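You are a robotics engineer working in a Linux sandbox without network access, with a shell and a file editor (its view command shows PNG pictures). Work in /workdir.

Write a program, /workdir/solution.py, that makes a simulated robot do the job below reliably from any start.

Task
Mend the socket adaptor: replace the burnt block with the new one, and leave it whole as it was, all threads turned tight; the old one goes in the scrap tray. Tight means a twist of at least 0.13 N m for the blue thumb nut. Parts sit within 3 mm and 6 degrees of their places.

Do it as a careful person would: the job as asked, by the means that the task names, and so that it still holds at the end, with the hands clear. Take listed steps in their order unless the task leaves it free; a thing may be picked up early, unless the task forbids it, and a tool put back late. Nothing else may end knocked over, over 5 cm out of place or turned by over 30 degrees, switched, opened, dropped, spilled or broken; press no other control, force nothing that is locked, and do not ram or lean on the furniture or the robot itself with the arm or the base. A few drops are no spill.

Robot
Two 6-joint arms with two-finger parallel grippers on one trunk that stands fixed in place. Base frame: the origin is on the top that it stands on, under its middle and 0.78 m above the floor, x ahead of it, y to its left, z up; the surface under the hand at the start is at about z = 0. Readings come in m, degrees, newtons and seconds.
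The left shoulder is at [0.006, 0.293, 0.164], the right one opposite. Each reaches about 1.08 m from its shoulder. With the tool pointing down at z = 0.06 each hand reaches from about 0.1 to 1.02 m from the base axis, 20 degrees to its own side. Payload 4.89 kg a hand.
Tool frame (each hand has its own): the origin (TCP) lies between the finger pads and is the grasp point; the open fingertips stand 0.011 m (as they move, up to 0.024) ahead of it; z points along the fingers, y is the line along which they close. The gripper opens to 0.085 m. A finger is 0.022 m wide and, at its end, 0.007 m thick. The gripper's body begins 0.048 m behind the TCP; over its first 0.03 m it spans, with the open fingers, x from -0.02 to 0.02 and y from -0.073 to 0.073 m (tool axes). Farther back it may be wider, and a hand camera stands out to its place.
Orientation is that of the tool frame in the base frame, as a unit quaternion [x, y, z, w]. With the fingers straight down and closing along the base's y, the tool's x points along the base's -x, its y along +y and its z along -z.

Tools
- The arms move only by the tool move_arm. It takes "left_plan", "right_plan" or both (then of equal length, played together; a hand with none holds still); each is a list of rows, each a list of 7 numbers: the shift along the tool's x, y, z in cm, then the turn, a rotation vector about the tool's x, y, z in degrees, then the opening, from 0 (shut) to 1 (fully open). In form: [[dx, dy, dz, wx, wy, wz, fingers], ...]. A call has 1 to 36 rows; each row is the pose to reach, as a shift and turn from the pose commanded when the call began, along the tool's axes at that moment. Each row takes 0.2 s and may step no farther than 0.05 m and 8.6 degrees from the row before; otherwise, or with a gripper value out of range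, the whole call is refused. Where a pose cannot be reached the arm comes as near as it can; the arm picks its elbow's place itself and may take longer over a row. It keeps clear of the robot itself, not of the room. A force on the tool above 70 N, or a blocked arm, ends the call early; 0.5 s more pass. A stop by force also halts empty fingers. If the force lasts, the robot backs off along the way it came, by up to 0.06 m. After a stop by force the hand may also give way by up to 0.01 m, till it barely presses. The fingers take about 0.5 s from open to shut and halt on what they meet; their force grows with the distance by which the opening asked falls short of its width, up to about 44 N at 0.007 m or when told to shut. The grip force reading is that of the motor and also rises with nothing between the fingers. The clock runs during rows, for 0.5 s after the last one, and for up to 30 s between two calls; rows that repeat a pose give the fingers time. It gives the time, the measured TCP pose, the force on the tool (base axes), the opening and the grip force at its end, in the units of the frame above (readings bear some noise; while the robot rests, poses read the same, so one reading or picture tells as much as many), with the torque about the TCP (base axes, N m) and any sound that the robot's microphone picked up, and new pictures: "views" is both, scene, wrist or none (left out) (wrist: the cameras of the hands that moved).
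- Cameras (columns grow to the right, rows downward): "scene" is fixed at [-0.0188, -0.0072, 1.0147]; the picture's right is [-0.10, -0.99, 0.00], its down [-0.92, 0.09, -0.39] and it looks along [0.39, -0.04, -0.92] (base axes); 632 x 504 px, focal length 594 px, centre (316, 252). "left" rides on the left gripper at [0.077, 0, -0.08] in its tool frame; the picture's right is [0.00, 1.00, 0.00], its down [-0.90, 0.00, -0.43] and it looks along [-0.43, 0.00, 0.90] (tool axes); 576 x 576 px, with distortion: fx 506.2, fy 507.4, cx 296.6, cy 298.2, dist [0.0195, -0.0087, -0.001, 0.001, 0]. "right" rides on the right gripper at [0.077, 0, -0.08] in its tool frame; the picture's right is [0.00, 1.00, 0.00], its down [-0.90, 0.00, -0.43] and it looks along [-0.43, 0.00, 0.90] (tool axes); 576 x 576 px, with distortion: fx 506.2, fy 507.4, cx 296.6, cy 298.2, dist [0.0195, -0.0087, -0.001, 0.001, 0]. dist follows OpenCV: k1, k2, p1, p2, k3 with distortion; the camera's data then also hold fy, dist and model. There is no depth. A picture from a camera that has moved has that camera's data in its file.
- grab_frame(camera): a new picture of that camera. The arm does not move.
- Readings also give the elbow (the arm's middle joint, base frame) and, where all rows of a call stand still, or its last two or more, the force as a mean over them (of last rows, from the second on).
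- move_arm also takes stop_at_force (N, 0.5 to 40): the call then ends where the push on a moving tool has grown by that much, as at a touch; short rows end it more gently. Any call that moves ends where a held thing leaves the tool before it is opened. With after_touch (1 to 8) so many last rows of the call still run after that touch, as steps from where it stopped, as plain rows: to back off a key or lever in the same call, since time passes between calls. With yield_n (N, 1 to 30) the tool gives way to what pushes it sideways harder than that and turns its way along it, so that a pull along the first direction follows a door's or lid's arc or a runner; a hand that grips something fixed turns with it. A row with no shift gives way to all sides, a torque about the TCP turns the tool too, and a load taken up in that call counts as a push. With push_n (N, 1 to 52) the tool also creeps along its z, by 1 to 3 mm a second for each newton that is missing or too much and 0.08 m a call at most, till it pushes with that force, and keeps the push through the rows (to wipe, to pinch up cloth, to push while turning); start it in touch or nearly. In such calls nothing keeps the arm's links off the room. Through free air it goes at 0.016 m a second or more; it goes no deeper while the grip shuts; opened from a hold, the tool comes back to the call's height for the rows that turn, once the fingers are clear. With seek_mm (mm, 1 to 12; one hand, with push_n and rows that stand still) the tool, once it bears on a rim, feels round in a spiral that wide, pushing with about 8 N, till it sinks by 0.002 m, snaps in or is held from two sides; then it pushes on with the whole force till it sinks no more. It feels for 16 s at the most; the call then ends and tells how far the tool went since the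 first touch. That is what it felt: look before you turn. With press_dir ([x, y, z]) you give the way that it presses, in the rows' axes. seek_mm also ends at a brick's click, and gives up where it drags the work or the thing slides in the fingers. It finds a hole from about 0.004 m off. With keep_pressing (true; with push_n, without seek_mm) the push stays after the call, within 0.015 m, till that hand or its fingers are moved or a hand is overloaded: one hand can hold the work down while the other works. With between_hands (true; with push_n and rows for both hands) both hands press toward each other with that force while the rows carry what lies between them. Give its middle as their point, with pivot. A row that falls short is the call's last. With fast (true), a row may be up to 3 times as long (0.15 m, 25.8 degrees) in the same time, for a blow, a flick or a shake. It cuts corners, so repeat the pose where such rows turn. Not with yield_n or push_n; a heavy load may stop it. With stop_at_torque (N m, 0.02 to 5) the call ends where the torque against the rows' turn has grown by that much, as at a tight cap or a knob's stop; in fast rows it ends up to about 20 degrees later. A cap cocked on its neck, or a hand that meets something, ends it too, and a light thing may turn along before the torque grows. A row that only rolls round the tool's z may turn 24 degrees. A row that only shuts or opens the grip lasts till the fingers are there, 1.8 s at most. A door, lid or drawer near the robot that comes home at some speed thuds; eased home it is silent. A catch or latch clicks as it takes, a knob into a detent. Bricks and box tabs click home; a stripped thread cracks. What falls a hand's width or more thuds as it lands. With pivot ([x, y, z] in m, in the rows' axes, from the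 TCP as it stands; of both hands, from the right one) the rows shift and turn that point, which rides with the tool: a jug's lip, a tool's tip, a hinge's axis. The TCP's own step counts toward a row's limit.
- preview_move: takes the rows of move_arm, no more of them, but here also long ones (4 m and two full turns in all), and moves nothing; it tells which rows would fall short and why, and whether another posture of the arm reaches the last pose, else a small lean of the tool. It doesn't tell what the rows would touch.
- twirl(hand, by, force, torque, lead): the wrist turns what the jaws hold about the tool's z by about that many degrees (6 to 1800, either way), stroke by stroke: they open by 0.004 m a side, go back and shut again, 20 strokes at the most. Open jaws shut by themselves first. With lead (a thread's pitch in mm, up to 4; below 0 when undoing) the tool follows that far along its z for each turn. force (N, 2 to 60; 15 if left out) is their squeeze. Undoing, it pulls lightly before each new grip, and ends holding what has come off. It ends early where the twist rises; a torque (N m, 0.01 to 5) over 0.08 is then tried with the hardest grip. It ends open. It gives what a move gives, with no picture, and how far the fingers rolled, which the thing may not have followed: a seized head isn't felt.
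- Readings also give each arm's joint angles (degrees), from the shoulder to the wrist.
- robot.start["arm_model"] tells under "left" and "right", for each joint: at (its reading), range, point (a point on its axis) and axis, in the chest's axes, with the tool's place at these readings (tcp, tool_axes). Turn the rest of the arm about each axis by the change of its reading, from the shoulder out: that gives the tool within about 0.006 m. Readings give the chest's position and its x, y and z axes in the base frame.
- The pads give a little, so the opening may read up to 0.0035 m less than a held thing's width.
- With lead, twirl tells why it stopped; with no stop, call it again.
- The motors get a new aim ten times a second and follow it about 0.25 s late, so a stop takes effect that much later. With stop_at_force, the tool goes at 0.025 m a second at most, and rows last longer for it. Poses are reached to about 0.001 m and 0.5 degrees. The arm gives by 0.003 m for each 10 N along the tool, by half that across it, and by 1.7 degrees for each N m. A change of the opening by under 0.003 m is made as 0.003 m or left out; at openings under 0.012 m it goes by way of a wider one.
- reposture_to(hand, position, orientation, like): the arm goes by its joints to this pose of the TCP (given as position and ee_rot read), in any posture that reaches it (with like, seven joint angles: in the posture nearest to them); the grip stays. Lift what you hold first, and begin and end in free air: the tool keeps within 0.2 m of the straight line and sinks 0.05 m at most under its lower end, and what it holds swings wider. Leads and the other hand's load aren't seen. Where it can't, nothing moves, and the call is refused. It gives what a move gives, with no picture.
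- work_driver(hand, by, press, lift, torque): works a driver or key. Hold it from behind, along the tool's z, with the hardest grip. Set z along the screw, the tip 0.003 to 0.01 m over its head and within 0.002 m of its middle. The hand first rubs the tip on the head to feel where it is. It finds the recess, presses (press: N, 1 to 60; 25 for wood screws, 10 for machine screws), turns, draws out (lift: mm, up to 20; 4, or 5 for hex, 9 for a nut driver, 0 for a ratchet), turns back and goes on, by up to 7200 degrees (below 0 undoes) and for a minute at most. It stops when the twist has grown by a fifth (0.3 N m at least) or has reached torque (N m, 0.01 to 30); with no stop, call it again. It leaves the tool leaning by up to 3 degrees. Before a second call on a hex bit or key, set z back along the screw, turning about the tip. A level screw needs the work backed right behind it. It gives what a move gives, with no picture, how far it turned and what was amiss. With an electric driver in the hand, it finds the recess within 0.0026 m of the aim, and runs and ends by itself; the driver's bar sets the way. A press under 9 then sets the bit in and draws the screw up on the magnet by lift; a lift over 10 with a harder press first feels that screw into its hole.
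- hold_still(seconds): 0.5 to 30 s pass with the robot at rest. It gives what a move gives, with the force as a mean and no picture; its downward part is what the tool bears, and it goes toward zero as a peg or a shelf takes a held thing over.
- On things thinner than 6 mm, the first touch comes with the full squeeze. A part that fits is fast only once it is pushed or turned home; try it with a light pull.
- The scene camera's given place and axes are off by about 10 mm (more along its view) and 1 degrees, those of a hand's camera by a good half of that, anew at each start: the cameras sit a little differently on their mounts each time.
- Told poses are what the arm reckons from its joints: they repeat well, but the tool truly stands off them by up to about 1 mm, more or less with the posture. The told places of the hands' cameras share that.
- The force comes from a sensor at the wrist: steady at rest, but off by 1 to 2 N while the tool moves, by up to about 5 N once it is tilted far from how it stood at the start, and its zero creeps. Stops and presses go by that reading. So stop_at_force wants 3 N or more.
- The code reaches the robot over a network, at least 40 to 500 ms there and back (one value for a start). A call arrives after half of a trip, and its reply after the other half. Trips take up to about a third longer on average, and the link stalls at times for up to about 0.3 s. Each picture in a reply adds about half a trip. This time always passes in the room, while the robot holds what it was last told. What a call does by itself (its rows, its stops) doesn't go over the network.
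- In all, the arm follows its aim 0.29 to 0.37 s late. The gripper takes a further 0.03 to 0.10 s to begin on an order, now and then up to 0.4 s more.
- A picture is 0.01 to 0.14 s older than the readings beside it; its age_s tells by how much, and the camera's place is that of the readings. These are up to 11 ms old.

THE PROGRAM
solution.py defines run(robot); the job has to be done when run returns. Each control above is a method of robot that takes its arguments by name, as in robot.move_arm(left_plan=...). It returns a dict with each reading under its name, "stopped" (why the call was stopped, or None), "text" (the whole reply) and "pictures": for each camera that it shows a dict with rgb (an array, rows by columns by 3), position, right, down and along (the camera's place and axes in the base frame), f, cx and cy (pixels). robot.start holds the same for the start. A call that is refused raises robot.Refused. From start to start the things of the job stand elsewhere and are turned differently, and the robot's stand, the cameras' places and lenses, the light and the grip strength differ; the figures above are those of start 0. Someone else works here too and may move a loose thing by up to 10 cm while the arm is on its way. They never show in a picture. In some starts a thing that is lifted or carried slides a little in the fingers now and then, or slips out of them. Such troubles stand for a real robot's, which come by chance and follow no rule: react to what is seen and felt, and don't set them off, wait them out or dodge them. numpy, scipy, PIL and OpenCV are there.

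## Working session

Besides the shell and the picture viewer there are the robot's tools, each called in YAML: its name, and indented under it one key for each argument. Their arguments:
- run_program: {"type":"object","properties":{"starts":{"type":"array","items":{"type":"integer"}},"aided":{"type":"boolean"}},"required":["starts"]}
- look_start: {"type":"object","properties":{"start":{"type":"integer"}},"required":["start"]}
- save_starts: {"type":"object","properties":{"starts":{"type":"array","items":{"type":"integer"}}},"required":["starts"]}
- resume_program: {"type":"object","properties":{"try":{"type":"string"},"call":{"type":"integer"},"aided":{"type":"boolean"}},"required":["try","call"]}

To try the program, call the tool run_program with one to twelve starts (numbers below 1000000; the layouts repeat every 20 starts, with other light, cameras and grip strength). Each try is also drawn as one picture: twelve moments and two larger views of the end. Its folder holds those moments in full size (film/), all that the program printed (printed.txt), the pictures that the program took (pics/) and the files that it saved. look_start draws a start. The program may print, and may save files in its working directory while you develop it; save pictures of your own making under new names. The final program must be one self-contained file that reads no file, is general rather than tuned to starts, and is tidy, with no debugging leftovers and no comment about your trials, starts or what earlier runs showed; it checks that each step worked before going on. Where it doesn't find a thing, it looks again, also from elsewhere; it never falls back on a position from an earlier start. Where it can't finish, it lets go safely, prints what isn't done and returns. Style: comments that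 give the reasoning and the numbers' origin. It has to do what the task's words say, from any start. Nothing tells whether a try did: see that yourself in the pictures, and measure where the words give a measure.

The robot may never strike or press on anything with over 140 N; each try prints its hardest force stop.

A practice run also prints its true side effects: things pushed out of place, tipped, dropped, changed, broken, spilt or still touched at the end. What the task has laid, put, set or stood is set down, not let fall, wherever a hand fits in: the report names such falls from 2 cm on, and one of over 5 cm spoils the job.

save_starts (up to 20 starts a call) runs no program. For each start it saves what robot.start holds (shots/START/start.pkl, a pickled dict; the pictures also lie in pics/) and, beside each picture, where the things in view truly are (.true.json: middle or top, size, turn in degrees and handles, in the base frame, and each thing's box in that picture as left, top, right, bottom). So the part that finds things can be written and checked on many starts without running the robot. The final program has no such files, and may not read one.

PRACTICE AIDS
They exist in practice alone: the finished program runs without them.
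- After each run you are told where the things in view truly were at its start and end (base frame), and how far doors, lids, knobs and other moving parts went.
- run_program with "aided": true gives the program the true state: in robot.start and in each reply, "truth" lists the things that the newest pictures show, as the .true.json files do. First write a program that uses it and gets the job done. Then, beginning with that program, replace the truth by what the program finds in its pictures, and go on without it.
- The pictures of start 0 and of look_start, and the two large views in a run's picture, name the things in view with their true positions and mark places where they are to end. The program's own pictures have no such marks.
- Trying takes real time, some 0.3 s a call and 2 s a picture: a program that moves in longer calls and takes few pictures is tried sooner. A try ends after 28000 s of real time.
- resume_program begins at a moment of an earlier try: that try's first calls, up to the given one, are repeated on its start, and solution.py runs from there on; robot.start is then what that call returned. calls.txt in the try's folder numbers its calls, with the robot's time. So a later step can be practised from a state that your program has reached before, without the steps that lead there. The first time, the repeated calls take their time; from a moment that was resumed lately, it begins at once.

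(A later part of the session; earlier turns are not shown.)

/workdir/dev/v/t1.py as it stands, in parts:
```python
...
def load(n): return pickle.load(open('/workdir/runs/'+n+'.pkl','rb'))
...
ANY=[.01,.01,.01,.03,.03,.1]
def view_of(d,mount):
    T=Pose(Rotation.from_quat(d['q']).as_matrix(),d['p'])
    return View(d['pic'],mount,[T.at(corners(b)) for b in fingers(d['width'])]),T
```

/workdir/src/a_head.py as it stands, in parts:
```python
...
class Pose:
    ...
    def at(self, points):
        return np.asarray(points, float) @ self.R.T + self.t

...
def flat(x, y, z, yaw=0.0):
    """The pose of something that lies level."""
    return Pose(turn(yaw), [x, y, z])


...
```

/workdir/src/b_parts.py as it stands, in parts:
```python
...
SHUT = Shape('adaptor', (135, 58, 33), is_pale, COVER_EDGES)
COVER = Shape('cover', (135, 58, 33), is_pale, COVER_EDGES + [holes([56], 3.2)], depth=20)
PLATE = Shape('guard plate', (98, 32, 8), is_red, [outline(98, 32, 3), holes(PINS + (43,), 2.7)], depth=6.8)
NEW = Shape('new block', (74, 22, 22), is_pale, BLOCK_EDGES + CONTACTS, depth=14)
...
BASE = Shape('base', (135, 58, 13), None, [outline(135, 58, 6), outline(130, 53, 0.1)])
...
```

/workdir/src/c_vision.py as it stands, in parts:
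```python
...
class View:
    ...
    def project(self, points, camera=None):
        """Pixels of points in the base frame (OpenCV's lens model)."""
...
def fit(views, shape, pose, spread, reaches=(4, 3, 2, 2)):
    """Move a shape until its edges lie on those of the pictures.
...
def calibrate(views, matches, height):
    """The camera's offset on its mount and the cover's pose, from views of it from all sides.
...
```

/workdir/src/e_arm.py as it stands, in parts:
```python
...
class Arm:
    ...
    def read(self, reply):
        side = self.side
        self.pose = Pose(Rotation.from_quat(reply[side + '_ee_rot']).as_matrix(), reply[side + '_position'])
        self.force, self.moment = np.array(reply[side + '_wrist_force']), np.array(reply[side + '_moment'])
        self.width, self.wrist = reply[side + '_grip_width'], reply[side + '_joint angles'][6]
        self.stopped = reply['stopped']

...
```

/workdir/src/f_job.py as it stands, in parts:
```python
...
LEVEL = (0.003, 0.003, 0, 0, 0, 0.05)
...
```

```bash
cd /workdir; sed -n 300,500p runs/013*/log.txt | cut -c1-200 | grep -v "PIC" | sed 's/STOP stopped in row/STOP row/; s/(right hand): the//'
```

```text
   >> is_seated cover -> True  
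   >> put_on cover -> True  
   >> plan_grip thumb nut -> Grip [214.3, -109.3, 35.3] y-0.5 t0.0 op31  
203 443s move 8  [214.7, -110.3, 148.9] y-0.5 t0.0 w30.7 F [0.2, 0.5, 0.3] Mz -0.01 j7 41.1  
   >> find thumb nut -> []  
   >> find thumb nut -> []  
   >> find thumb nut -> []  
205 447s move 10  [214.2, -110.2, 359.8] y-0.5 t0.0 w30.7 F [0.2, 0.1, -0.3] Mz -0.04 j7 41.1  
206 449s move 4  [114.0, -109.8, 359.4] y0.1 t0.0 w85.1 F [0.5, 0.2, -0.1] Mz 0.0 j7 54.9  
   >> find thumb nut -> [[214.4, -109.8, 21.5] y-0.0 t0.0 s0.82 v1.00, [215.8, 39.9, 21.5] y-0.0 t0.0 s0.73 v1.00]  
   >> search thumb nut -> [214.4, -109.8, 21.5] y-0.0 t0.0  
   >> plan_grip thumb nut -> Grip [214.4, -109.8, 35.4] y-0.0 t0.0 op31  
208 452s move 8  [214.5, -110.3, 149.6] y0.1 t0.2 w30.4 F [-0.1, 0.1, -0.1] Mz 0.0 j7 40.6  
   >> find thumb nut -> [[214.9, -109.5, 21.5] y-0.0 t0.0 s0.63 v1.00]  
   >> plan_grip thumb nut -> Grip [214.9, -109.5, 35.4] y-0.0 t0.0 op31  
210 454s move 2  [215.2, -109.5, 149.4] y0.1 t0.1 w30.7 F [0.2, 0.0, -0.1] Mz -0.01 j7 40.7  
211 456s move 3  [214.8, -110.0, 80.3] y0.1 t0.1 w30.4 F [0.4, 0.1, 0.1] Mz 0.01 j7 40.6  
212 459s move 9 {'stop_at_force': 4.0} [215.3, -109.7, 35.4] y0.1 t0.1 w30.4 F [0.0, 0.2, 0.1] Mz -0.02 j7 40.6  
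   >> find thumb nut -> [[214.6, -109.2, 21.5] y-0.0 t0.0 s0.89 v1.00]  
214 461s move 1  [215.3, -109.7, 35.5] y0.1 t0.0 w18.2 F [-0.2, 0.2, 0.2] Mz -0.02 j7 40.6  
   >> shut_on thumb nut -> True grasp [0.4, 0.0, 14.0] y-0.0 t0.0 
215 463s move 6  [214.8, -109.8, 151.6] y0.1 t0.1 w18.2 F [0.1, -0.3, -0.4] Mz -0.02 j7 40.7  
   >> pick thumb nut -> None  
216 468s move 21  [335.9, -13.4, 151.8] y152.9 t0.2 w18.2 F [-0.3, -0.3, -0.3] Mz 0.0 j7 -112.9  
   >> find thumb nut -> [[336.3, -13.8, 137.8] y152.9 t1.5 s0.93 v1.00]  
   >> check_grasp  -> True grasp [0.6, 0.2, 14.0] y0.0 t0.0 
218 470s move 2  [334.4, -13.6, 138.8] y152.9 t0.2 w18.2 F [0.0, -0.2, -0.1] Mz 0.0 j7 -112.8  
219 472s move 3 {'stop_at_force': 4.0} [335.7, -13.3, 132.7] y152.9 t0.2 w18.2 F [-0.1, -0.4, 0.5] Mz -0.01 j7 -112.9 STOP row 3  force on the tool changed by as much as wa
220 475s move 7 {'push_n': 3.0} [336.0, -14.2, 127.8] y13.1 t0.5 w18.2 F [0.5, -5.9, 2.2] Mz 0.01 j7 27.0  
221 476s move 1  [336.0, -14.3, 127.7] y12.7 t0.4 w30.4 F [-0.1, 0.0, -0.3] Mz 0.0 j7 27.3  
   >> start_nut thumb nut -> True  
   >> find thumb nut -> [[335.2, -14.9, 113.5] y-0.0 t0.0 s0.83 v1.00]  
223 478s move 1  [335.0, -13.8, 126.7] y13.3 t0.2 w30.4 F [0.2, 0.1, 0.1] Mz -0.02 j7 26.7  
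224 480s move 1  [335.0, -13.7, 126.7] y13.3 t0.2 w30.4 F [0.1, 0.0, -0.1] Mz -0.02 j7 26.7  
225 482s move 9  [335.1, -13.4, 126.7] y-153.9 t0.1 w30.4 F [0.2, 0.1, 0.2] Mz -0.02 j7 -166.1  
226 484s move 1  [335.6, -14.1, 126.5] y-153.9 t0.1 w17.6 F [1.5, -2.4, 0.4] Mz -0.01 j7 -166.1  
227 488s move 15 {'stop_at_torque': 0.12} [335.2, -13.9, 125.9] y-125.9 t0.3 w17.6 F [1.3, 0.1, 0.2] Mz 0.0 j7 166.0  
228 489s move 1  [335.2, -13.9, 125.9] y-125.9 t0.3 w17.6 F [1.4, -0.1, 0.2] Mz -0.02 j7 166.0  
229 490s move 1  [334.8, -14.5, 126.5] y-125.9 t0.3 w28.8 F [0.0, 0.2, 0.4] Mz 0.0 j7 166.0  
230 494s move 15  [334.6, -14.3, 126.2] y-154.2 t0.2 w28.8 F [0.1, 0.1, 0.1] Mz -0.01 j7 -165.8  
231 496s move 1  [334.7, -14.5, 126.2] y-154.3 t0.2 w18.9 F [0.8, -1.1, -0.1] Mz -0.02 j7 -165.8  
232 500s move 15 {'stop_at_torque': 0.12} [334.8, -14.4, 125.5] y-125.9 t0.1 w18.9 F [0.0, 0.0, -0.2] Mz -0.01 j7 165.9  
233 502s move 1  [334.9, -14.4, 125.5] y-125.9 t0.1 w18.9 F [0.2, 0.2, -0.2] Mz -0.03 j7 165.9  
234 503s move 1  [334.8, -14.4, 125.5] y-125.9 t0.1 w28.8 F [0.1, 0.4, 0.0] Mz -0.02 j7 165.9  
235 507s move 15  [335.1, -14.4, 125.7] y-154.1 t0.2 w28.8 F [0.2, 0.2, -0.1] Mz -0.02 j7 -166.0  
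236 509s move 1  [335.1, -14.5, 125.8] y-154.0 t0.2 w18.2 F [0.2, -0.3, -0.1] Mz -0.03 j7 -166.1  
237 514s move 15 {'stop_at_torque': 0.12} [335.0, -14.4, 125.0] y-126.2 t0.2 w18.2 F [0.5, 0.3, -0.4] Mz 0.03 j7 166.1  
238 515s move 1  [335.0, -14.4, 125.0] y-126.2 t0.3 w18.2 F [0.4, 0.1, -0.3] Mz 0.0 j7 166.1  
239 516s move 1  [334.9, -14.4, 125.0] y-126.2 t0.3 w29.1 F [0.5, 0.3, -0.2] Mz 0.0 j7 166.1  
240 520s move 15  [334.8, -14.2, 125.4] y-153.9 t0.1 w29.1 F [0.2, 0.0, -0.5] Mz -0.02 j7 -166.1  
241 522s move 1  [334.9, -14.3, 125.5] y-153.9 t0.0 w17.9 F [0.7, -0.1, 0.1] Mz -0.01 j7 -166.0  
242 526s move 15 {'stop_at_torque': 0.12} [334.8, -14.4, 124.9] y-126.1 t0.1 w17.9 F [0.1, 0.2, -0.2] Mz 0.02 j7 166.1  
243 527s move 1  [334.8, -14.4, 124.9] y-126.1 t0.1 w17.9 F [0.0, 0.2, 0.0] Mz -0.01 j7 166.2  
244 528s move 1  [334.8, -15.4, 124.6] y-126.1 t0.1 w28.8 F [0.1, 0.0, 0.1] Mz 0.0 j7 166.1  
245 532s move 15  [334.9, -15.0, 124.3] y-153.8 t0.1 w28.8 F [0.1, 0.1, -0.2] Mz -0.02 j7 -166.2  
246 534s move 1  [334.8, -15.0, 124.4] y-153.8 t0.0 w18.9 F [0.1, -0.5, 0.1] Mz -0.02 j7 -166.2  
247 538s move 15 {'stop_at_torque': 0.12} [334.4, -15.2, 123.8] y-125.7 t0.0 w18.9 F [-0.4, 0.3, 0.1] Mz 0.0 j7 165.7  
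248 539s move 1  [334.5, -15.2, 123.8] y-125.7 t0.0 w18.9 F [-0.2, 0.3, -0.1] Mz -0.03 j7 165.7  
249 541s move 1  [334.5, -15.2, 123.7] y-125.7 t0.0 w28.8 F [-0.2, 0.1, 0.0] Mz -0.02 j7 165.7  
250 545s move 15  [334.5, -15.2, 123.4] y-154.1 t0.0 w28.8 F [0.2, 0.0, -0.2] Mz 0.0 j7 -165.9  
251 546s move 1  [334.5, -15.3, 123.9] y-154.1 t0.1 w17.9 F [0.1, 0.1, 0.1] Mz 0.02 j7 -165.9  
252 554s move 36 {'stop_at_torque': 0.12} [334.6, -15.3, 123.2] y-78.7 t0.2 w17.9 F [0.4, 0.0, -0.3] Mz 0.01 j7 118.6  
253 557s move 6 {'stop_at_torque': 0.12} [334.5, -15.3, 123.0] y-126.3 t0.0 w17.9 F [0.1, 0.4, 0.2] Mz 0.0 j7 166.2  
254 558s move 1  [334.5, -15.3, 123.0] y-126.3 t0.0 w17.9 F [0.3, 0.2, -0.1] Mz -0.02 j7 166.2  
255 559s move 1  [334.5, -15.3, 123.0] y-126.3 t0.0 w28.8 F [0.2, 0.3, -0.4] Mz -0.01 j7 166.2  
256 564s move 15  [334.9, -15.2, 123.1] y-153.9 t0.2 w28.8 F [0.1, 0.1, -0.1] Mz -0.01 j7 -166.2  
257 565s move 1  [335.0, -15.2, 123.1] y-154.0 t0.2 w18.2 F [0.3, 0.0, 0.3] Mz -0.02 j7 -166.1  
258 570s move 36 {'stop_at_torque': 0.12} [334.9, -15.0, 122.8] y50.4 t0.0 w18.2 F [1.1, -0.2, -0.1] Mz -0.12 j7 -10.5 STOP row 22  torque grew by the amount asked; the com
259 572s move 1  [334.7, -15.1, 122.8] y50.7 t0.0 w29.1 F [0.2, 0.2, -0.1] Mz -0.01 j7 -10.8  
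260 573s move 1  [334.7, -15.1, 122.8] y50.7 t0.0 w29.1 F [0.1, 0.4, 0.1] Mz -0.01 j7 -10.8  
261 574s move 1  [334.7, -15.1, 122.8] y50.7 t0.0 w29.1 F [0.0, 0.1, -0.2] Mz -0.01 j7 -10.8  
262 576s move 1  [334.7, -15.1, 122.8] y50.7 t0.0 w29.1 F [0.1, 0.2, 0.1] Mz -0.01 j7 -10.8  
263 577s hold 0 {'seconds': 0.5} [334.7, -15.1, 122.8] y50.7 t0.0 w29.1 F [0.1, 0.2, 0.1] Mz -0.01 j7 -10.8  
264 578s hold 0 {'seconds': 0.5} [334.7, -15.1, 122.8] y50.7 t0.0 w29.1 F [0.0, 0.0, -0.1] Mz -0.01 j7 -10.8  
265 580s hold 0 {'seconds': 0.5} [334.7, -15.1, 122.8] y50.7 t0.0 w29.1 F [0.1, 0.0, -0.1] Mz -0.02 j7 -10.8  
266 581s move 1  [334.7, -15.1, 122.9] y50.7 t0.0 w18.2 F [-0.2, -0.2, 0.7] Mz -0.02 j7 -10.8  
267 583s move 3  [334.6, -15.0, 122.9] y41.1 t0.0 w17.6 F [0.3, -0.3, 0.2] Mz 0.09 j7 -1.1  
268 584s move 3  [334.5, -15.0, 122.9] y31.2 t0.0 w17.6 F [0.3, -0.2, 0.4] Mz 0.18 j7 8.8  
269 586s move 3  [334.5, -15.0, 122.9] y27.1 t0.0 w17.6 F [0.1, 0.0, 0.3] Mz 0.23 j7 12.9  
270 587s hold 0 {'seconds': 0.5} [334.5, -15.0, 122.9] y26.9 t0.0 w17.6 F [0.1, 0.0, 0.3] Mz 0.13 j7 13.0  
271 589s move 3  [334.5, -15.0, 122.9] y24.2 t0.0 w17.6 F [0.8, -0.2, 0.2] Mz 0.25 j7 15.7  
272 590s hold 0 {'seconds': 0.5} [334.5, -15.0, 122.9] y24.1 t0.0 w17.6 F [0.5, -0.2, -0.1] Mz 0.14 j7 15.8  
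273 592s move 3  [334.5, -15.0, 122.9] y21.2 t0.0 w17.6 F [0.5, -0.1, 0.2] Mz 0.25 j7 18.7  
274 593s hold 0 {'seconds': 0.5} [334.5, -15.0, 122.9] y21.0 t0.0 w17.6 F [0.1, 0.1, 0.0] Mz 0.16 j7 18.9  
275 595s move 3  [334.5, -15.0, 122.9] y18.5 t0.0 w17.6 F [0.0, -0.6, 0.1] Mz 0.27 j7 21.5  
276 596s hold 0 {'seconds': 0.5} [334.5, -15.0, 122.9] y18.3 t0.0 w17.6 F [0.3, -0.7, 0.1] Mz 0.16 j7 21.6  
277 598s move 3  [334.4, -15.0, 122.8] y15.3 t0.0 w17.6 F [0.6, -0.3, -0.1] Mz 0.32 j7 24.7  
278 599s hold 0 {'seconds': 0.5} [334.4, -15.0, 122.8] y15.1 t0.0 w17.6 F [0.2, -0.3, -0.1] Mz 0.19 j7 24.9  
279 601s move 3  [334.4, -15.0, 122.8] y12.5 t0.0 w17.6 F [0.4, -0.2, 0.1] Mz 0.3 j7 27.5  
280 602s hold 0 {'seconds': 0.5} [334.4, -15.0, 122.8] y12.3 t0.1 w17.6 F [0.1, -0.1, -0.1] Mz 0.16 j7 27.7  
281 604s move 3  [334.4, -15.0, 122.8] y9.4 t0.1 w17.6 F [0.7, -0.6, 0.0] Mz 0.35 j7 30.5  
282 605s hold 0 {'seconds': 0.5} [334.4, -15.0, 122.8] y9.2 t0.1 w17.6 F [0.6, -0.3, 0.2] Mz 0.24 j7 30.8  
   >> tighten thumb nut -> True  
283 607s move 1  [334.3, -15.0, 122.8] y8.8 t0.1 w28.8 F [0.5, -0.3, 0.0] Mz -0.01 j7 31.1  
   >> run_down thumb nut -> None  
   >> plan_grip thumb nut -> Grip [215.1, 40.9, 35.4] y14.5 t0.0 op31  
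284 608s move 3  [335.0, -14.9, 149.0] y8.8 t0.1 w28.8 F [0.2, -0.1, 0.0] Mz -0.03 j7 31.1  
285 611s move 5  [214.7, 41.1, 149.6] y14.5 t0.3 w31.7 F [0.3, -0.1, -0.1] Mz -0.02 j7 40.8  
   >> find thumb nut -> [[214.6, 40.8, 21.5] y-0.5 t0.0 s0.65 v1.00]  
   >> plan_grip thumb nut -> Grip [214.6, 40.8, 35.4] y14.5 t0.0 op31  
287 613s move 2  [214.9, 41.0, 149.6] y14.5 t0.3 w31.7 F [0.0, 0.1, -0.1] Mz -0.02 j7 40.8  
288 614s move 3  [214.6, 40.4, 80.1] y14.5 t0.3 w31.7 F [0.1, -0.1, 0.3] Mz 0.0 j7 40.9  
289 617s move 9 {'stop_at_force': 4.0} [214.7, 40.8, 35.6] y14.5 t0.3 w31.7 F [0.1, 0.2, 0.5] Mz -0.01 j7 40.9  
   >> find thumb nut -> [[214.7, 41.0, 21.5] y-0.5 t0.0 s0.84 v1.00]  
291 619s move 1  [214.6, 40.6, 35.6] y14.5 t0.3 w17.6 F [0.1, 0.1, 0.9] Mz -0.02 j7 40.9  
   >> shut_on thumb nut -> True grasp [-0.0, 0.0, 14.1] y-0.0 t0.0 
292 621s move 6  [214.5, 40.3, 151.4] y14.5 t0.3 w17.6 F [-0.2, -0.2, -0.3] Mz -0.01 j7 40.9  
   >> pick thumb nut -> None  
293 626s move 20  [336.7, 99.2, 151.1] y165.9 t0.2 w17.6 F [-0.2, -0.1, 0.1] Mz 0.0 j7 -116.9  
   >> find thumb nut -> [[336.4, 99.1, 137.0] y165.9 t1.1 s0.89 v1.00]  
   >> check_grasp  -> True grasp [-0.3, 0.1, 14.1] y-0.0 t0.0 
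295 628s move 2  [336.6, 99.4, 138.4] y166.2 t0.2 w17.6 F [0.1, -0.1, 0.1] Mz -0.03 j7 -117.4  
296 630s move 3 {'stop_at_force': 4.0} [336.8, 99.0, 132.9] y166.2 t0.2 w17.6 F [-0.1, -0.8, 0.8] Mz -0.01 j7 -117.4 STOP row 3  force on the tool changed by as much as was
297 632s move 7 {'push_n': 3.0} [336.4, 97.9, 131.8] y25.9 t0.2 w17.6 F [-0.6, -2.0, 3.0] Mz 0.0 j7 22.7  
298 634s move 2  [336.2, 98.9, 151.2] y26.0 t0.3 w17.6 F [0.5, 0.2, -0.2] Mz -0.03 j7 22.7  
299 637s move 8  [336.7, 98.9, 151.0] y168.4 t0.2 w17.6 F [0.3, -0.1, 0.1] Mz -0.01 j7 -119.6  
   >> find thumb nut -> [[336.8, 98.8, 136.9] y168.4 t0.7 s0.89 v1.00]  
   >> check_grasp  -> True grasp [0.0, 0.1, 14.1] y-0.0 t0.0 
301 638s move 2  [337.8, 98.9, 138.4] y168.7 t0.2 w17.6 F [0.1, 0.2, 0.1] Mz -0.01 j7 -120.1  
302 640s move 3 {'stop_at_force': 4.0} [338.0, 98.9, 133.5] y168.9 t0.2 w17.6 F [-0.1, -0.2, 1.6] Mz -0.01 j7 -120.1 STOP row 3  force on the tool changed by as much as was
303 642s move 7 {'push_n': 3.0} [338.6, 98.5, 133.6] y28.5 t0.3 w17.6 F [0.4, -0.2, 3.2] Mz 0.01 j7 20.0  
304 644s move 2  [338.4, 98.2, 150.0] y28.7 t0.3 w17.6 F [0.0, 0.1, -0.1] Mz -0.02 j7 19.8  
305 647s move 8  [336.3, 98.3, 150.9] y168.7 t0.3 w17.6 F [0.3, -0.2, -0.3] Mz -0.03 j7 -119.9  
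   >> find thumb nut -> [[336.3, 98.0, 136.8] y168.7 t0.7 s0.91 v1.00]  
   >> check_grasp  -> True grasp [-0.1, 0.2, 14.1] y-0.0 t0.0 
307 648s move 2  [335.1, 98.6, 138.4] y168.6 t0.3 w17.6 F [0.2, -0.3, 0.5] Mz -0.01 j7 -119.8  
308 650s move 3 {'stop_at_force': 4.0} [335.4, 98.6, 131.7] y168.8 t0.4 w17.6 F [0.2, -0.3, 0.0] Mz -0.02 j7 -120.0 STOP row 3  force on the tool changed by as much as was 
309 653s move 7 {'push_n': 3.0} [334.9, 98.4, 128.1] y28.5 t0.4 w17.6 F [0.6, -2.5, -0.6] Mz 0.0 j7 20.4  
310 654s move 1  [335.1, 99.3, 128.1] y29.0 t0.5 w29.4 F [0.3, -0.5, 0.4] Mz -0.02 j7 19.9  
   >> start_nut thumb nut -> True  
   >> find thumb nut -> [[335.0, 97.9, 113.5] y-0.0 t0.0 s0.85 v1.00]  
312 656s move 1  [334.9, 98.4, 128.0] y29.0 t0.5 w29.4 F [0.0, -0.4, 0.1] Mz -0.02 j7 19.9  
313 657s move 1  [334.8, 98.4, 128.0] y29.0 t0.5 w29.4 F [-0.1, -0.4, 0.0] Mz -0.02 j7 19.9  
314 660s move 9  [334.7, 98.4, 127.6] y-145.2 t0.1 w29.4 F [0.1, -0.3, 0.4] Mz -0.01 j7 -165.8  
315 662s move 1  [334.8, 98.2, 127.8] y-145.3 t0.2 w17.9 F [1.1, -2.0, 0.9] Mz -0.03 j7 -165.8  
316 666s move 15 {'stop_at_torque': 0.12} [334.9, 98.1, 127.2] y-117.5 t0.0 w17.9 F [-0.1, -3.3, 0.2] Mz 0.01 j7 166.4  
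317 667s move 1  [334.9, 97.9, 127.1] y-117.3 t0.1 w17.9 F [0.3, -1.5, -0.2] Mz -0.02 j7 166.2  
318 669s move 1  [334.9, 97.9, 127.1] y-117.3 t0.1 w28.8 F [0.4, -0.3, -0.1] Mz 0.0 j7 166.2  
319 673s move 15  [334.7, 97.9, 126.7] y-145.2 t0.2 w28.8 F [0.0, 0.0, -0.2] Mz 0.0 j7 -166.0  
320 674s move 1  [334.8, 97.8, 126.8] y-145.3 t0.2 w18.9 F [0.3, -0.9, 0.4] Mz -0.03 j7 -166.0  
321 678s move 15 {'stop_at_torque': 0.12} [335.0, 97.9, 126.0] y-117.3 t0.3 w18.9 F [0.1, -1.3, 0.3] Mz 0.0 j7 166.0  
322 680s move 1  [335.0, 97.9, 126.0] y-117.3 t0.3 w18.9 F [0.2, -0.9, 0.4] Mz -0.02 j7 166.1  
323 681s move 1  [335.1, 99.1, 126.0] y-117.3 t0.3 w28.8 F [0.0, -0.3, 0.0] Mz -0.02 j7 166.2  
324 685s move 15  [334.9, 98.8, 125.8] y-145.0 t0.2 w28.8 F [0.1, -0.3, 0.3] Mz 0.0 j7 -166.1  
325 686s move 1  [335.5, 98.3, 125.9] y-145.0 t0.1 w17.9 F [0.3, -0.4, -0.4] Mz -0.02 j7 -166.1  
326 691s move 15 {'stop_at_torque': 0.12} [335.2, 98.4, 125.6] y-116.8 t0.2 w17.9 F [0.8, 0.0, 0.5] Mz 0.0 j7 165.6  
327 692s move 1  [335.2, 98.4, 125.6] y-116.8 t0.2 w17.9 F [0.6, -0.1, 0.2] Mz 0.0 j7 165.6  
328 693s move 1  [335.2, 98.5, 125.6] y-116.8 t0.2 w28.8 F [0.2, 0.2, 0.4] Mz -0.02 j7 165.6  
329 697s move 15  [334.9, 98.5, 125.2] y-145.2 t0.2 w28.8 F [0.2, -0.2, -0.1] Mz -0.02 j7 -166.0  
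330 699s move 1  [335.0, 98.2, 125.5] y-145.2 t0.3 w18.9 F [0.5, -0.9, 0.0] Mz -0.01 j7 -166.0  
331 703s move 15 {'stop_at_torque': 0.12} [335.1, 98.0, 124.6] y-117.2 t0.3 w18.9 F [0.4, -0.5, 0.3] Mz 0.01 j7 165.9  
332 704s move 1  [335.1, 98.0, 124.6] y-117.2 t0.3 w18.2 F [0.4, -0.6, 0.5] Mz -0.01 j7 166.0  
333 705s move 1  [335.1, 98.0, 124.5] y-117.2 t0.3 w29.4 F [0.3, -0.1, 0.1] Mz 0.0 j7 166.0  
334 710s move 15  [335.9, 97.9, 125.1] y-145.2 t0.3 w29.4 F [0.1, -0.2, 0.2] Mz -0.03 j7 -166.1  
335 711s move 1  [335.8, 98.0, 124.8] y-145.2 t0.3 w18.9 F [0.2, -0.7, 0.6] Mz -0.03 j7 -166.1  
336 716s move 15 {'stop_at_torque': 0.12} [335.5, 98.1, 124.0] y-117.3 t0.3 w18.9 F [0.7, -0.5, 0.3] Mz -0.01 j7 166.0  
337 717s move 1  [335.5, 98.1, 124.0] y-117.3 t0.3 w18.9 F [0.6, -0.3, 0.4] Mz -0.03 j7 166.0  
338 719s move 1  [335.4, 98.2, 124.0] y-117.3 t0.3 w28.8 F [0.5, 0.0, 0.2] Mz -0.03 j7 166.0  
339 723s move 15  [335.3, 98.3, 123.7] y-145.2 t0.1 w28.8 F [0.3, -0.3, 0.1] Mz -0.02 j7 -166.0  
340 724s move 1  [335.2, 98.3, 123.8] y-145.2 t0.2 w17.6 F [0.6, -0.4, 0.2] Mz -0.01 j7 -166.0  
341 733s move 36 {'stop_at_torque': 0.12} [335.4, 98.3, 123.4] y-70.0 t0.1 w17.6 F [0.9, -0.1, 0.1] Mz 0.0 j7 118.9  
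342 735s move 6 {'stop_at_torque': 0.12} [334.9, 98.4, 123.3] y-117.5 t0.1 w17.6 F [1.3, -0.3, 0.3] Mz 0.0 j7 166.3  
343 736s move 1  [334.9, 98.4, 123.3] y-117.5 t0.1 w17.6 F [1.5, 0.0, 0.0] Mz -0.03 j7 166.3  
344 738s move 1  [334.8, 97.6, 123.3] y-117.5 t0.1 w28.8 F [0.4, -0.2, 0.0] Mz -0.02 j7 166.3  
345 742s move 15  [335.2, 97.8, 123.0] y-145.0 t0.2 w28.8 F [0.2, -0.2, 0.3] Mz 0.0 j7 -166.3  
346 743s move 1  [335.2, 97.8, 123.1] y-145.1 t0.2 w18.9 F [0.2, 0.0, 0.7] Mz -0.02 j7 -166.3  
347 748s move 36 {'stop_at_torque': 0.12} [334.9, 97.5, 122.8] y46.2 t0.2 w18.9 F [-1.4, -0.7, 0.5] Mz -0.17 j7 2.7 STOP row 23  torque grew by the amount asked; the comman
348 750s move 1  [335.2, 97.6, 122.9] y46.7 t0.2 w28.8 F [0.5, -0.2, 0.3] Mz -0.02 j7 2.1  
349 751s move 1  [335.2, 97.6, 122.9] y46.7 t0.2 w28.8 F [0.9, -0.2, 0.3] Mz -0.01 j7 2.1  
350 753s move 1  [335.2, 97.6, 122.9] y46.7 t0.2 w28.8 F [0.7, -0.3, 0.4] Mz -0.01 j7 2.1  
351 754s move 1  [335.2, 97.6, 122.9] y46.7 t0.2 w28.8 F [0.6, -0.2, 0.3] Mz -0.01 j7 2.1  
352 755s hold 0 {'seconds': 0.5} [335.2, 97.6, 122.9] y46.7 t0.2 w28.8 F [0.6, -0.1, 0.5] Mz -0.02 j7 2.1  
353 757s hold 0 {'seconds': 0.5} [335.2, 97.6, 122.9] y46.7 t0.2 w28.8 F [0.6, 0.0, 0.4] Mz -0.02 j7 2.1  
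354 758s hold 0 {'seconds': 0.5} [335.2, 97.6, 122.9] y46.7 t0.2 w28.8 F [0.8, -0.1, 0.5] Mz -0.02 j7 2.1  
355 759s move 1  [335.3, 97.6, 122.9] y46.7 t0.2 w18.9 F [0.9, 0.2, 0.5] Mz -0.01 j7 2.1  
356 761s move 3  [335.4, 97.6, 123.1] y37.4 t0.2 w18.9 F [1.9, -0.3, 0.3] Mz 0.18 j7 11.3  
357 763s move 3  [335.4, 97.6, 123.0] y33.9 t0.2 w18.9 F [0.8, -0.2, 0.1] Mz 0.16 j7 14.9  
358 764s move 3  [335.4, 97.6, 123.0] y29.0 t0.3 w18.2 F [-0.1, -0.2, -0.5] Mz 0.1 j7 19.8  
359 766s move 3  [335.4, 97.7, 123.0] y18.9 t0.2 w17.6 F [0.3, 0.2, 0.2] Mz 0.19 j7 29.9  
360 768s move 3  [335.4, 97.7, 123.0] y16.2 t0.1 w17.6 F [0.5, 0.2, 0.0] Mz 0.22 j7 32.6  
361 769s hold 0 {'seconds': 0.5} [335.4, 97.7, 123.0] y16.1 t0.1 w17.6 F [0.5, 0.5, -0.2] Mz 0.16 j7 32.8  
362 770s move 3  [335.3, 97.7, 123.0] y13.2 t0.1 w17.6 F [0.5, 0.0, 0.0] Mz 0.26 j7 35.6  
363 772s hold 0 {'seconds': 0.5} [335.3, 97.7, 123.0] y13.0 t0.1 w17.6 F [0.0, -0.1, 0.5] Mz 0.14 j7 35.8  
364 774s move 3  [335.3, 97.7, 123.0] y10.0 t0.1 w17.6 F [0.2, -0.3, -0.2] Mz 0.28 j7 38.9  
365 775s hold 0 {'seconds': 0.5} [335.3, 97.8, 123.0] y9.8 t0.1 w17.6 F [0.7, 0.4, -0.1] Mz 0.2 j7 39.1  
   >> tighten thumb nut -> True  
366 776s move 1  [335.3, 97.8, 123.0] y9.8 t0.1 w28.8 F [0.3, 0.3, 0.0] Mz -0.02 j7 39.1  
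   >> run_down thumb nut -> None  
367 779s move 9  [335.2, 97.6, 300.2] y9.8 t0.1 w28.8 F [0.2, 0.1, -0.1] Mz -0.02 j7 39.1  
```

```bash
cd /workdir; cat dev/v/t1.py; python3 - <<'E'
import pickle,glob,numpy as np
for f in sorted(glob.glob('runs/013*/p*.pkl')):
    d=pickle.load(open(f,'rb'))
    t={x['name']:x for x in d['truth'] or []}
    s=''
    for k in t:
        if 'base' in k or (d['held'] and d['held'].split()[-1] in k and 'burnt' not in k): s+=' %s %s y%.1f'%(k[-10:],np.round(np.array(t[k]['centre'])*1000,1).tolist(),t[k]['yaw'])
    print(f[-8:-4],np.round(d['p']*1000,1).tolist(),d['held'],s, 'est',d['base'] and np.round(d['base'][1]*1000,1).tolist())
print(t[k])
E
```

```text
import pickle,sys,time,glob
for f in ('a_head','b_parts','c_vision','d_hand'): exec(open(f'/workdir/src/{f}.py').read())
np.set_printoptions(precision=4,suppress=True,linewidth=200)
def load(n): return pickle.load(open('/workdir/runs/'+n+'.pkl','rb'))
def draw(view,shape,pose,im=None,col=(255,0,255)):
    im=np.clip(view.rgb,0,255).astype(np.uint8).copy() if im is None else im
    for p in view.project(pose.at(shape.points)):
        if abs(p).max()<3000: cv2.circle(im,(int(round(p[0]*16)),int(round(p[1]*16))),10,col,-1,cv2.LINE_AA,4)
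    return im
ANY=[.01,.01,.01,.03,.03,.1]
def view_of(d,mount):
    T=Pose(Rotation.from_quat(d['q']).as_matrix(),d['p'])
    return View(d['pic'],mount,[T.at(corners(b)) for b in fingers(d['width'])]),T
p005 [239.9, 19.5, 360.0] None  aptor base [335.0, 40.0, 60.0] y-90.0 est None
p007 [342.2, 36.0, 212.9] None  aptor base [335.0, 40.0, 60.0] y-90.0 est None
p009 [342.2, 35.8, 178.6] None  aptor base [335.0, 40.0, 60.0] y-90.0 est None
p012 [341.8, 35.8, 213.8] None  aptor base [335.0, 40.0, 60.0] y-90.0 est None
p014 [341.8, 36.0, 178.7] None  aptor base [335.0, 40.0, 60.0] y-90.0 est None
p021 [334.8, -16.0, 149.2] None  aptor base [335.0, 40.0, 60.0] y-90.0 est [335.6, 40.6, 63.5]
p061 [335.4, 97.1, 148.3] None  aptor base [335.0, 40.0, 60.0] y-90.0 est [335.6, 40.6, 63.5]
p101 [336.0, 41.2, 148.9] None  aptor base [335.0, 40.0, 60.0] y-89.0 est [335.6, 40.6, 63.5]
p104 [335.3, 40.5, 95.2] None  aptor base [335.0, 40.0, 60.0] y-89.0 est [335.6, 40.6, 63.5]
p113 [335.4, 40.2, 148.9] None  aptor base [335.0, 40.0, 60.0] y-89.0 est [335.6, 40.6, 63.5]
p116 [335.2, 40.7, 100.2] None  aptor base [335.0, 40.0, 60.0] y-89.0 est [335.6, 40.6, 63.5]
p125 [335.6, 40.8, 148.6] None  aptor base [335.0, 40.0, 60.0] y-89.0 est [335.6, 40.6, 63.5]
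p129 [335.6, 40.6, 85.6] None  aptor base [335.0, 40.0, 60.0] y-89.0 est [335.6, 40.6, 63.5]
p134 [417.7, -105.5, 197.4] burnt block  new block [315.0, -145.0, 20.0] y-90.0 aptor base [335.0, 40.0, 60.0] y-89.0 est [335.6, 40.6, 63.5]
p141 [421.3, -142.9, 149.1] None  aptor base [335.0, 40.0, 60.0] y-89.0 est [335.6, 40.6, 63.5]
p144 [355.1, 40.5, 173.6] None  aptor base [335.0, 40.0, 60.0] y-89.0 est [335.6, 40.6, 63.5]
p146 [311.7, -143.9, 148.7] None  aptor base [335.0, 40.0, 60.0] y-89.0 est [335.8, 41.0, 63.5]
p150 [315.5, -144.6, 40.3] None  aptor base [335.0, 40.0, 60.0] y-89.0 est [335.8, 41.0, 63.5]
p154 [335.6, 41.2, 157.2] new block  new block [335.0, 41.0, 137.0] y-90.0 aptor base [335.0, 40.0, 60.0] y-89.0 est [335.8, 41.0, 63.5]
p159 [335.7, 41.4, 157.8] new block  new block [335.0, 41.0, 137.0] y-89.0 aptor base [335.0, 40.0, 60.0] y-90.0 est [335.8, 41.0, 63.5]
p164 [336.3, 42.2, 157.7] new block  new block [336.0, 42.0, 137.0] y-89.0 aptor base [335.0, 40.0, 60.0] y-90.0 est [335.8, 41.0, 63.5]
p170 [355.6, 40.9, 173.8] None  aptor base [335.0, 41.0, 60.0] y-90.0 est [335.8, 41.0, 63.5]
p172 [255.5, 150.7, 149.0] None  aptor base [335.0, 41.0, 60.0] y-90.0 est [335.4, 41.3, 63.5]
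p176 [256.4, 151.0, 34.7] None  aptor base [335.0, 41.0, 60.0] y-90.0 est [335.4, 41.3, 63.5]
p180 [335.6, 41.8, 150.7] guard plate  uard plate [335.0, 41.0, 129.0] y90.0 aptor base [335.0, 41.0, 60.0] y-90.0 est [335.4, 41.3, 63.5]
p186 [355.3, 41.6, 173.8] None  aptor base [335.0, 41.0, 60.0] y-90.0 est [335.4, 41.3, 63.5]
p188 [465.4, 29.5, 149.3] None  aptor base [335.0, 41.0, 60.0] y-90.0 est [335.8, 41.4, 63.5]
p192 [465.5, 29.6, 41.4] None  aptor base [335.0, 41.0, 60.0] y-90.0 est [335.8, 41.4, 63.5]
p196 [335.4, 41.1, 156.8] cover  ptor cover [335.0, 40.0, 141.0] y-90.0 aptor base [335.0, 41.0, 60.0] y-90.0 est [335.8, 41.4, 63.5]
p202 [355.7, 41.2, 193.4] None  aptor base [335.0, 41.0, 60.0] y-90.0 est [335.8, 41.4, 63.5]
p204 [214.7, -110.3, 148.9] None  aptor base [335.0, 41.0, 60.0] y-90.0 est [335.8, 41.4, 63.5]
p207 [114.0, -109.8, 359.4] None  aptor base [335.0, 41.0, 60.0] y-90.0 est [335.8, 41.4, 63.5]
p209 [214.5, -110.3, 149.6] None  aptor base [335.0, 41.0, 60.0] y-90.0 est [335.8, 41.4, 63.5]
p213 [215.3, -109.7, 35.4] None  aptor base [335.0, 41.0, 60.0] y-90.0 est [335.8, 41.4, 63.5]
p217 [335.9, -13.4, 151.8] thumb nut   thumb nut [336.0, -14.0, 131.0] y-174.0 aptor base [335.0, 41.0, 60.0] y-90.0 est [335.8, 41.4, 63.5]
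p222 [336.0, -14.3, 127.7] None  aptor base [335.0, 41.0, 60.0] y-90.0 est [335.8, 41.4, 63.5]
p286 [214.7, 41.1, 149.6] None  aptor base [335.0, 40.0, 60.0] y-91.0 est [335.8, 41.4, 63.5]
p290 [214.7, 40.8, 35.6] None  aptor base [335.0, 40.0, 60.0] y-91.0 est [335.8, 41.4, 63.5]
p294 [336.7, 99.2, 151.1] thumb nut   thumb nut [334.0, -16.0, 102.0] y34.0 aptor base [335.0, 40.0, 60.0] y-91.0 est [335.8, 41.4, 63.5]
p300 [336.7, 98.9, 151.0] thumb nut   thumb nut [335.0, -15.0, 102.0] y34.0 aptor base [335.0, 41.0, 60.0] y-90.0 est [335.8, 41.4, 63.5]
p306 [336.3, 98.3, 150.9] thumb nut   thumb nut [335.0, -15.0, 102.0] y34.0 aptor base [335.0, 41.0, 60.0] y-90.0 est [335.8, 41.4, 63.5]
p311 [335.1, 99.3, 128.1] None  aptor base [335.0, 41.0, 60.0] y-90.0 est [335.8, 41.4, 63.5]
{'name': 'leaflet', 'centre': [0.63, 0.15, 0.133], 'size': [0.42, 0.193, 0.265], 'yaw': -90.0, 'tilt': 0, 'foot_top_z': [0.0, 0.265]}
```

```bash
cd /workdir; ls runs/013*/ | grep -v '^p[0-9]' ; ls -la --time-style=full-iso runs/013*/p0*.pkl | head -3; nproc; free -g | head -2
cat > dev/v/cal2.py <<'E'
exec(open('/workdir/dev/v/t1.py').read())
def ld(n,run='013_start22'):
    d=load(run+'/p%03d'%n); d['pic']['rgb']=cv2.imdecode(d['pic']['png'],1); return d
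m0=ld(21)['mount']
cov=flat(.3356,.0406,.0965,89.6)
def cal(ns,height,free_scale=False):
    vs=[];ms=[]
    for n in ns:
        v,T=view_of(ld(n),m0); f=fit([v],SHUT,cov,ANY); vs.append(v); ms.append(f)
    m,c,r=calibrate(vs,ms,height)
    print(ns,'scores',[round(f.score,2) for f in ms],'mount',np.round(m*1000,1),'cover',np.round(c.t*1000,2),round(c.yaw,2),'rms',round(r,3))
    return m
def ev(m):
    for n,sh,p in ((146,NEW,flat(.315,-.145,.031,90)),(150,NEW,flat(.315,-.145,.031,90)),(101,COVER,flat(.335,.040,.096,90)),(104,COVER,flat(.335,.040,.096,90)),(188,COVER,flat(.465,.029,.042,90)),(192,COVER,flat(.465,.029,.042,90)),(172,PLATE,flat(.256,.150,.017,0)),(176,PLATE,flat(.256,.150,.017,0))):
        v,T=view_of(ld(n),m); f=fit([v],sh,p,ANY,reaches=(8,5,4,3,2,2)); print('   ',n,sh.name,'toolyaw %.0f z %.0f'%(T.yaw,T.t[2]*1000),np.round((f.pose.t-p.t)*1000,2),'y%.2f t%.2f s%.2f'%(f.pose.yaw,f.pose.tilt,f.score))
for ns,h in (([7,9,12,14],.0965),([5,7,9,12,14],.0965),([5,7,9,12,14,21],.0965),([5,7,9,12,14,21],.096)):
    ev(cal(ns,h))
E
python3 dev/v/cal2.py
```

```text
calls.txt
film
film.png
log.txt
pics
printed.txt
solution.py
-rw-r--r-- 1 agent agent 456159 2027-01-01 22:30:33.177560102 +0000 runs/013_start22/p005.pkl
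-rw-r--r-- 1 agent agent 443890 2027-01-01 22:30:39.800542827 +0000 runs/013_start22/p007.pkl
-rw-r--r-- 1 agent agent 402487 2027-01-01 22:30:45.912909263 +0000 runs/013_start22/p009.pkl
2
               total        used        free      shared  buff/cache   available
Mem:               3           0           3           0           0           3
[7, 9, 12, 14] scores [np.float64(0.98), np.float64(0.96), np.float64(0.98), np.float64(0.96)] mount [ 2.4 -2.2 -5.9  7.7  3.9 12.2] cover [335.58  40.6   96.5 ] 89.63 rms 0.248
    146 new block toolyaw -90 z 149 [ 0.62  0.28 -0.33] y89.60 t0.41 s1.00
    150 new block toolyaw -90 z 40 [ 0.69 -0.23 -0.18] y89.63 t0.72 s0.93
    101 cover toolyaw -90 z 149 [0.44 0.96 0.57] y90.17 t0.14 s0.96
    104 cover toolyaw -90 z 95 [0.56 0.6  0.6 ] y90.16 t0.25 s0.91
    188 cover toolyaw -90 z 149 [0.42 0.31 0.77] y89.64 t0.21 s1.00
    192 cover toolyaw -90 z 41 [0.31 0.31 0.55] y89.62 t0.27 s0.94
    172 guard plate toolyaw -0 z 149 [0.22 0.69 0.8 ] y-0.35 t0.25 s1.00
    176 guard plate toolyaw -0 z 35 [0.3  0.69 0.61] y-0.38 t0.14 s1.00
[5, 7, 9, 12, 14] scores [np.float64(0.99), np.float64(0.98), np.float64(0.96), np.float64(0.98), np.float64(0.96)] mount [ 2.  -2.6 -5.9  5.7  6.2  8.7] cover [335.56  40.57  96.5 ] 89.86 rms 0.262
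    146 new block toolyaw -90 z 149 [ 0.63  0.24 -0.33] y89.84 t0.48 s1.00
    150 new block toolyaw -90 z 40 [ 0.63 -0.07 -0.2 ] y89.87 t0.80 s0.93
    101 cover toolyaw -90 z 149 [0.4  1.03 0.54] y90.41 t0.07 s0.96
    104 cover toolyaw -90 z 95 [0.49 0.78 0.58] y90.40 t0.26 s0.91
    188 cover toolyaw -90 z 149 [0.42 0.27 0.75] y89.88 t0.12 s1.00
    192 cover toolyaw -90 z 41 [0.25 0.49 0.52] y89.86 t0.26 s0.94
    172 guard plate toolyaw -0 z 149 [0.31 0.71 0.79] y-0.11 t0.23 s1.00
    176 guard plate toolyaw -0 z 35 [0.16 0.64 0.59] y-0.15 t0.08 s1.00
[5, 7, 9, 12, 14, 21] scores [np.float64(0.99), np.float64(0.98), np.float64(0.96), np.float64(0.98), np.float64(0.96), np.float64(0.98)] mount [ 1.9 -2.6 -5.9  5.8  6.6  7.4] cover [335.55  40.54  96.5 ] 89.96 rms 0.267
    146 new block toolyaw -90 z 149 [ 0.6   0.26 -0.28] y89.91 t0.48 s1.00
    150 new block toolyaw -90 z 40 [ 0.63 -0.07 -0.13] y89.94 t0.79 s0.92
    101 cover toolyaw -90 z 149 [0.39 1.04 0.6 ] y90.49 t0.07 s0.96
    104 cover toolyaw -90 z 95 [0.49 0.78 0.64] y90.48 t0.25 s0.91
    188 cover toolyaw -90 z 149 [0.39 0.29 0.81] y89.95 t0.12 s1.00
    192 cover toolyaw -90 z 41 [0.24 0.49 0.58] y89.93 t0.25 s0.94
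    172 guard plate toolyaw -0 z 149 [0.29 0.68 0.86] y-0.04 t0.23 s1.00
    176 guard plate toolyaw -0 z 35 [0.16 0.63 0.64] y-0.07 t0.07 s1.00
[5, 7, 9, 12, 14, 21] scores [np.float64(0.99), np.float64(0.98), np.float64(0.96), np.float64(0.98), np.float64(0.96), np.float64(0.98)] mount [ 1.9 -2.8 -5.5  5.8  6.6  7.4] cover [335.55  40.54  96.  ] 89.96 rms 0.268
    146 new block toolyaw -90 z 149 [ 0.6   0.26 -0.78] y89.92 t0.48 s1.00
    150 new block toolyaw -90 z 40 [ 0.63 -0.07 -0.64] y89.95 t0.79 s0.93
    101 cover toolyaw -90 z 149 [0.39 1.04 0.1 ] y90.49 t0.06 s0.96
    104 cover toolyaw -90 z 95 [0.49 0.79 0.14] y90.48 t0.24 s0.91
    188 cover toolyaw -90 z 149 [0.39 0.29 0.31] y89.96 t0.12 s1.00
    192 cover toolyaw -90 z 41 [0.25 0.49 0.08] y89.94 t0.25 s0.94
    172 guard plate toolyaw -0 z 149 [0.29 0.68 0.35] y-0.03 t0.22 s1.00
    176 guard plate toolyaw -0 z 35 [0.15 0.63 0.15] y-0.07 t0.09 s1.00
```

```bash
cd /workdir; cat > dev/v/t2.py <<'E'
exec(open('/workdir/dev/v/t1.py').read())
def ld(n,run='013_start22'):
    d=load(run+'/p%03d'%n); d['pic']['rgb']=cv2.imdecode(d['pic']['png'],1); return d
def zoom(view,rgb,shapes,centre,half=(150,100),k=3):
    c=view.project(np.array(centre)).astype(int); x0,y0=max(0,c[0]-half[0]),max(0,c[1]-half[1])
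    im=cv2.resize(rgb[y0:y0+2*half[1],x0:x0+2*half[0]],None,fx=k,fy=k,interpolation=cv2.INTER_CUBIC)
    for sh,pose in shapes:
        for p in view.project(pose.at(sh.points)):
            p=(p-[x0,y0]+0.5)*k-0.5
            if abs(p).max()<5000: cv2.circle(im,(int(round(p[0]*16)),int(round(p[1]*16))),14,(255,0,255),-1,cv2.LINE_AA,4)
    return im
def save(name,ims):
    w=max(i.shape[1] for i in ims); ims=[np.pad(i,((0,0),(0,w-i.shape[1]),(0,0))) for i in ims]
    cv2.imwrite('/workdir/dev/'+name+'.png',np.vstack(ims)[...,::-1])
M22=np.array([1.9,-2.8,-5.5,5.8,6.6,7.4])/1000
E
cat > dev/v/b1.py <<'E'
exec(open('/workdir/dev/v/t2.py').read())
d=ld(144); v,T=view_of(d,M22); p=flat(.3355,.0405,.063,90.4)
f=fit([v],BASE,p,LEVEL if 0 else (.003,.003,0,0,0,.05)); print(f.pose.t,f.pose.yaw,f.score)
save('z1',[zoom(v,d['pic']['rgb'],[],p.t,(200,110),3),zoom(v,d['pic']['rgb'],[(BASE,f.pose)],p.t,(200,110),3)])
E
python3 dev/v/b1.py
```

```text
[0.3358 0.0409 0.063 ] 90.4206038521414 0.6894736842105263
```

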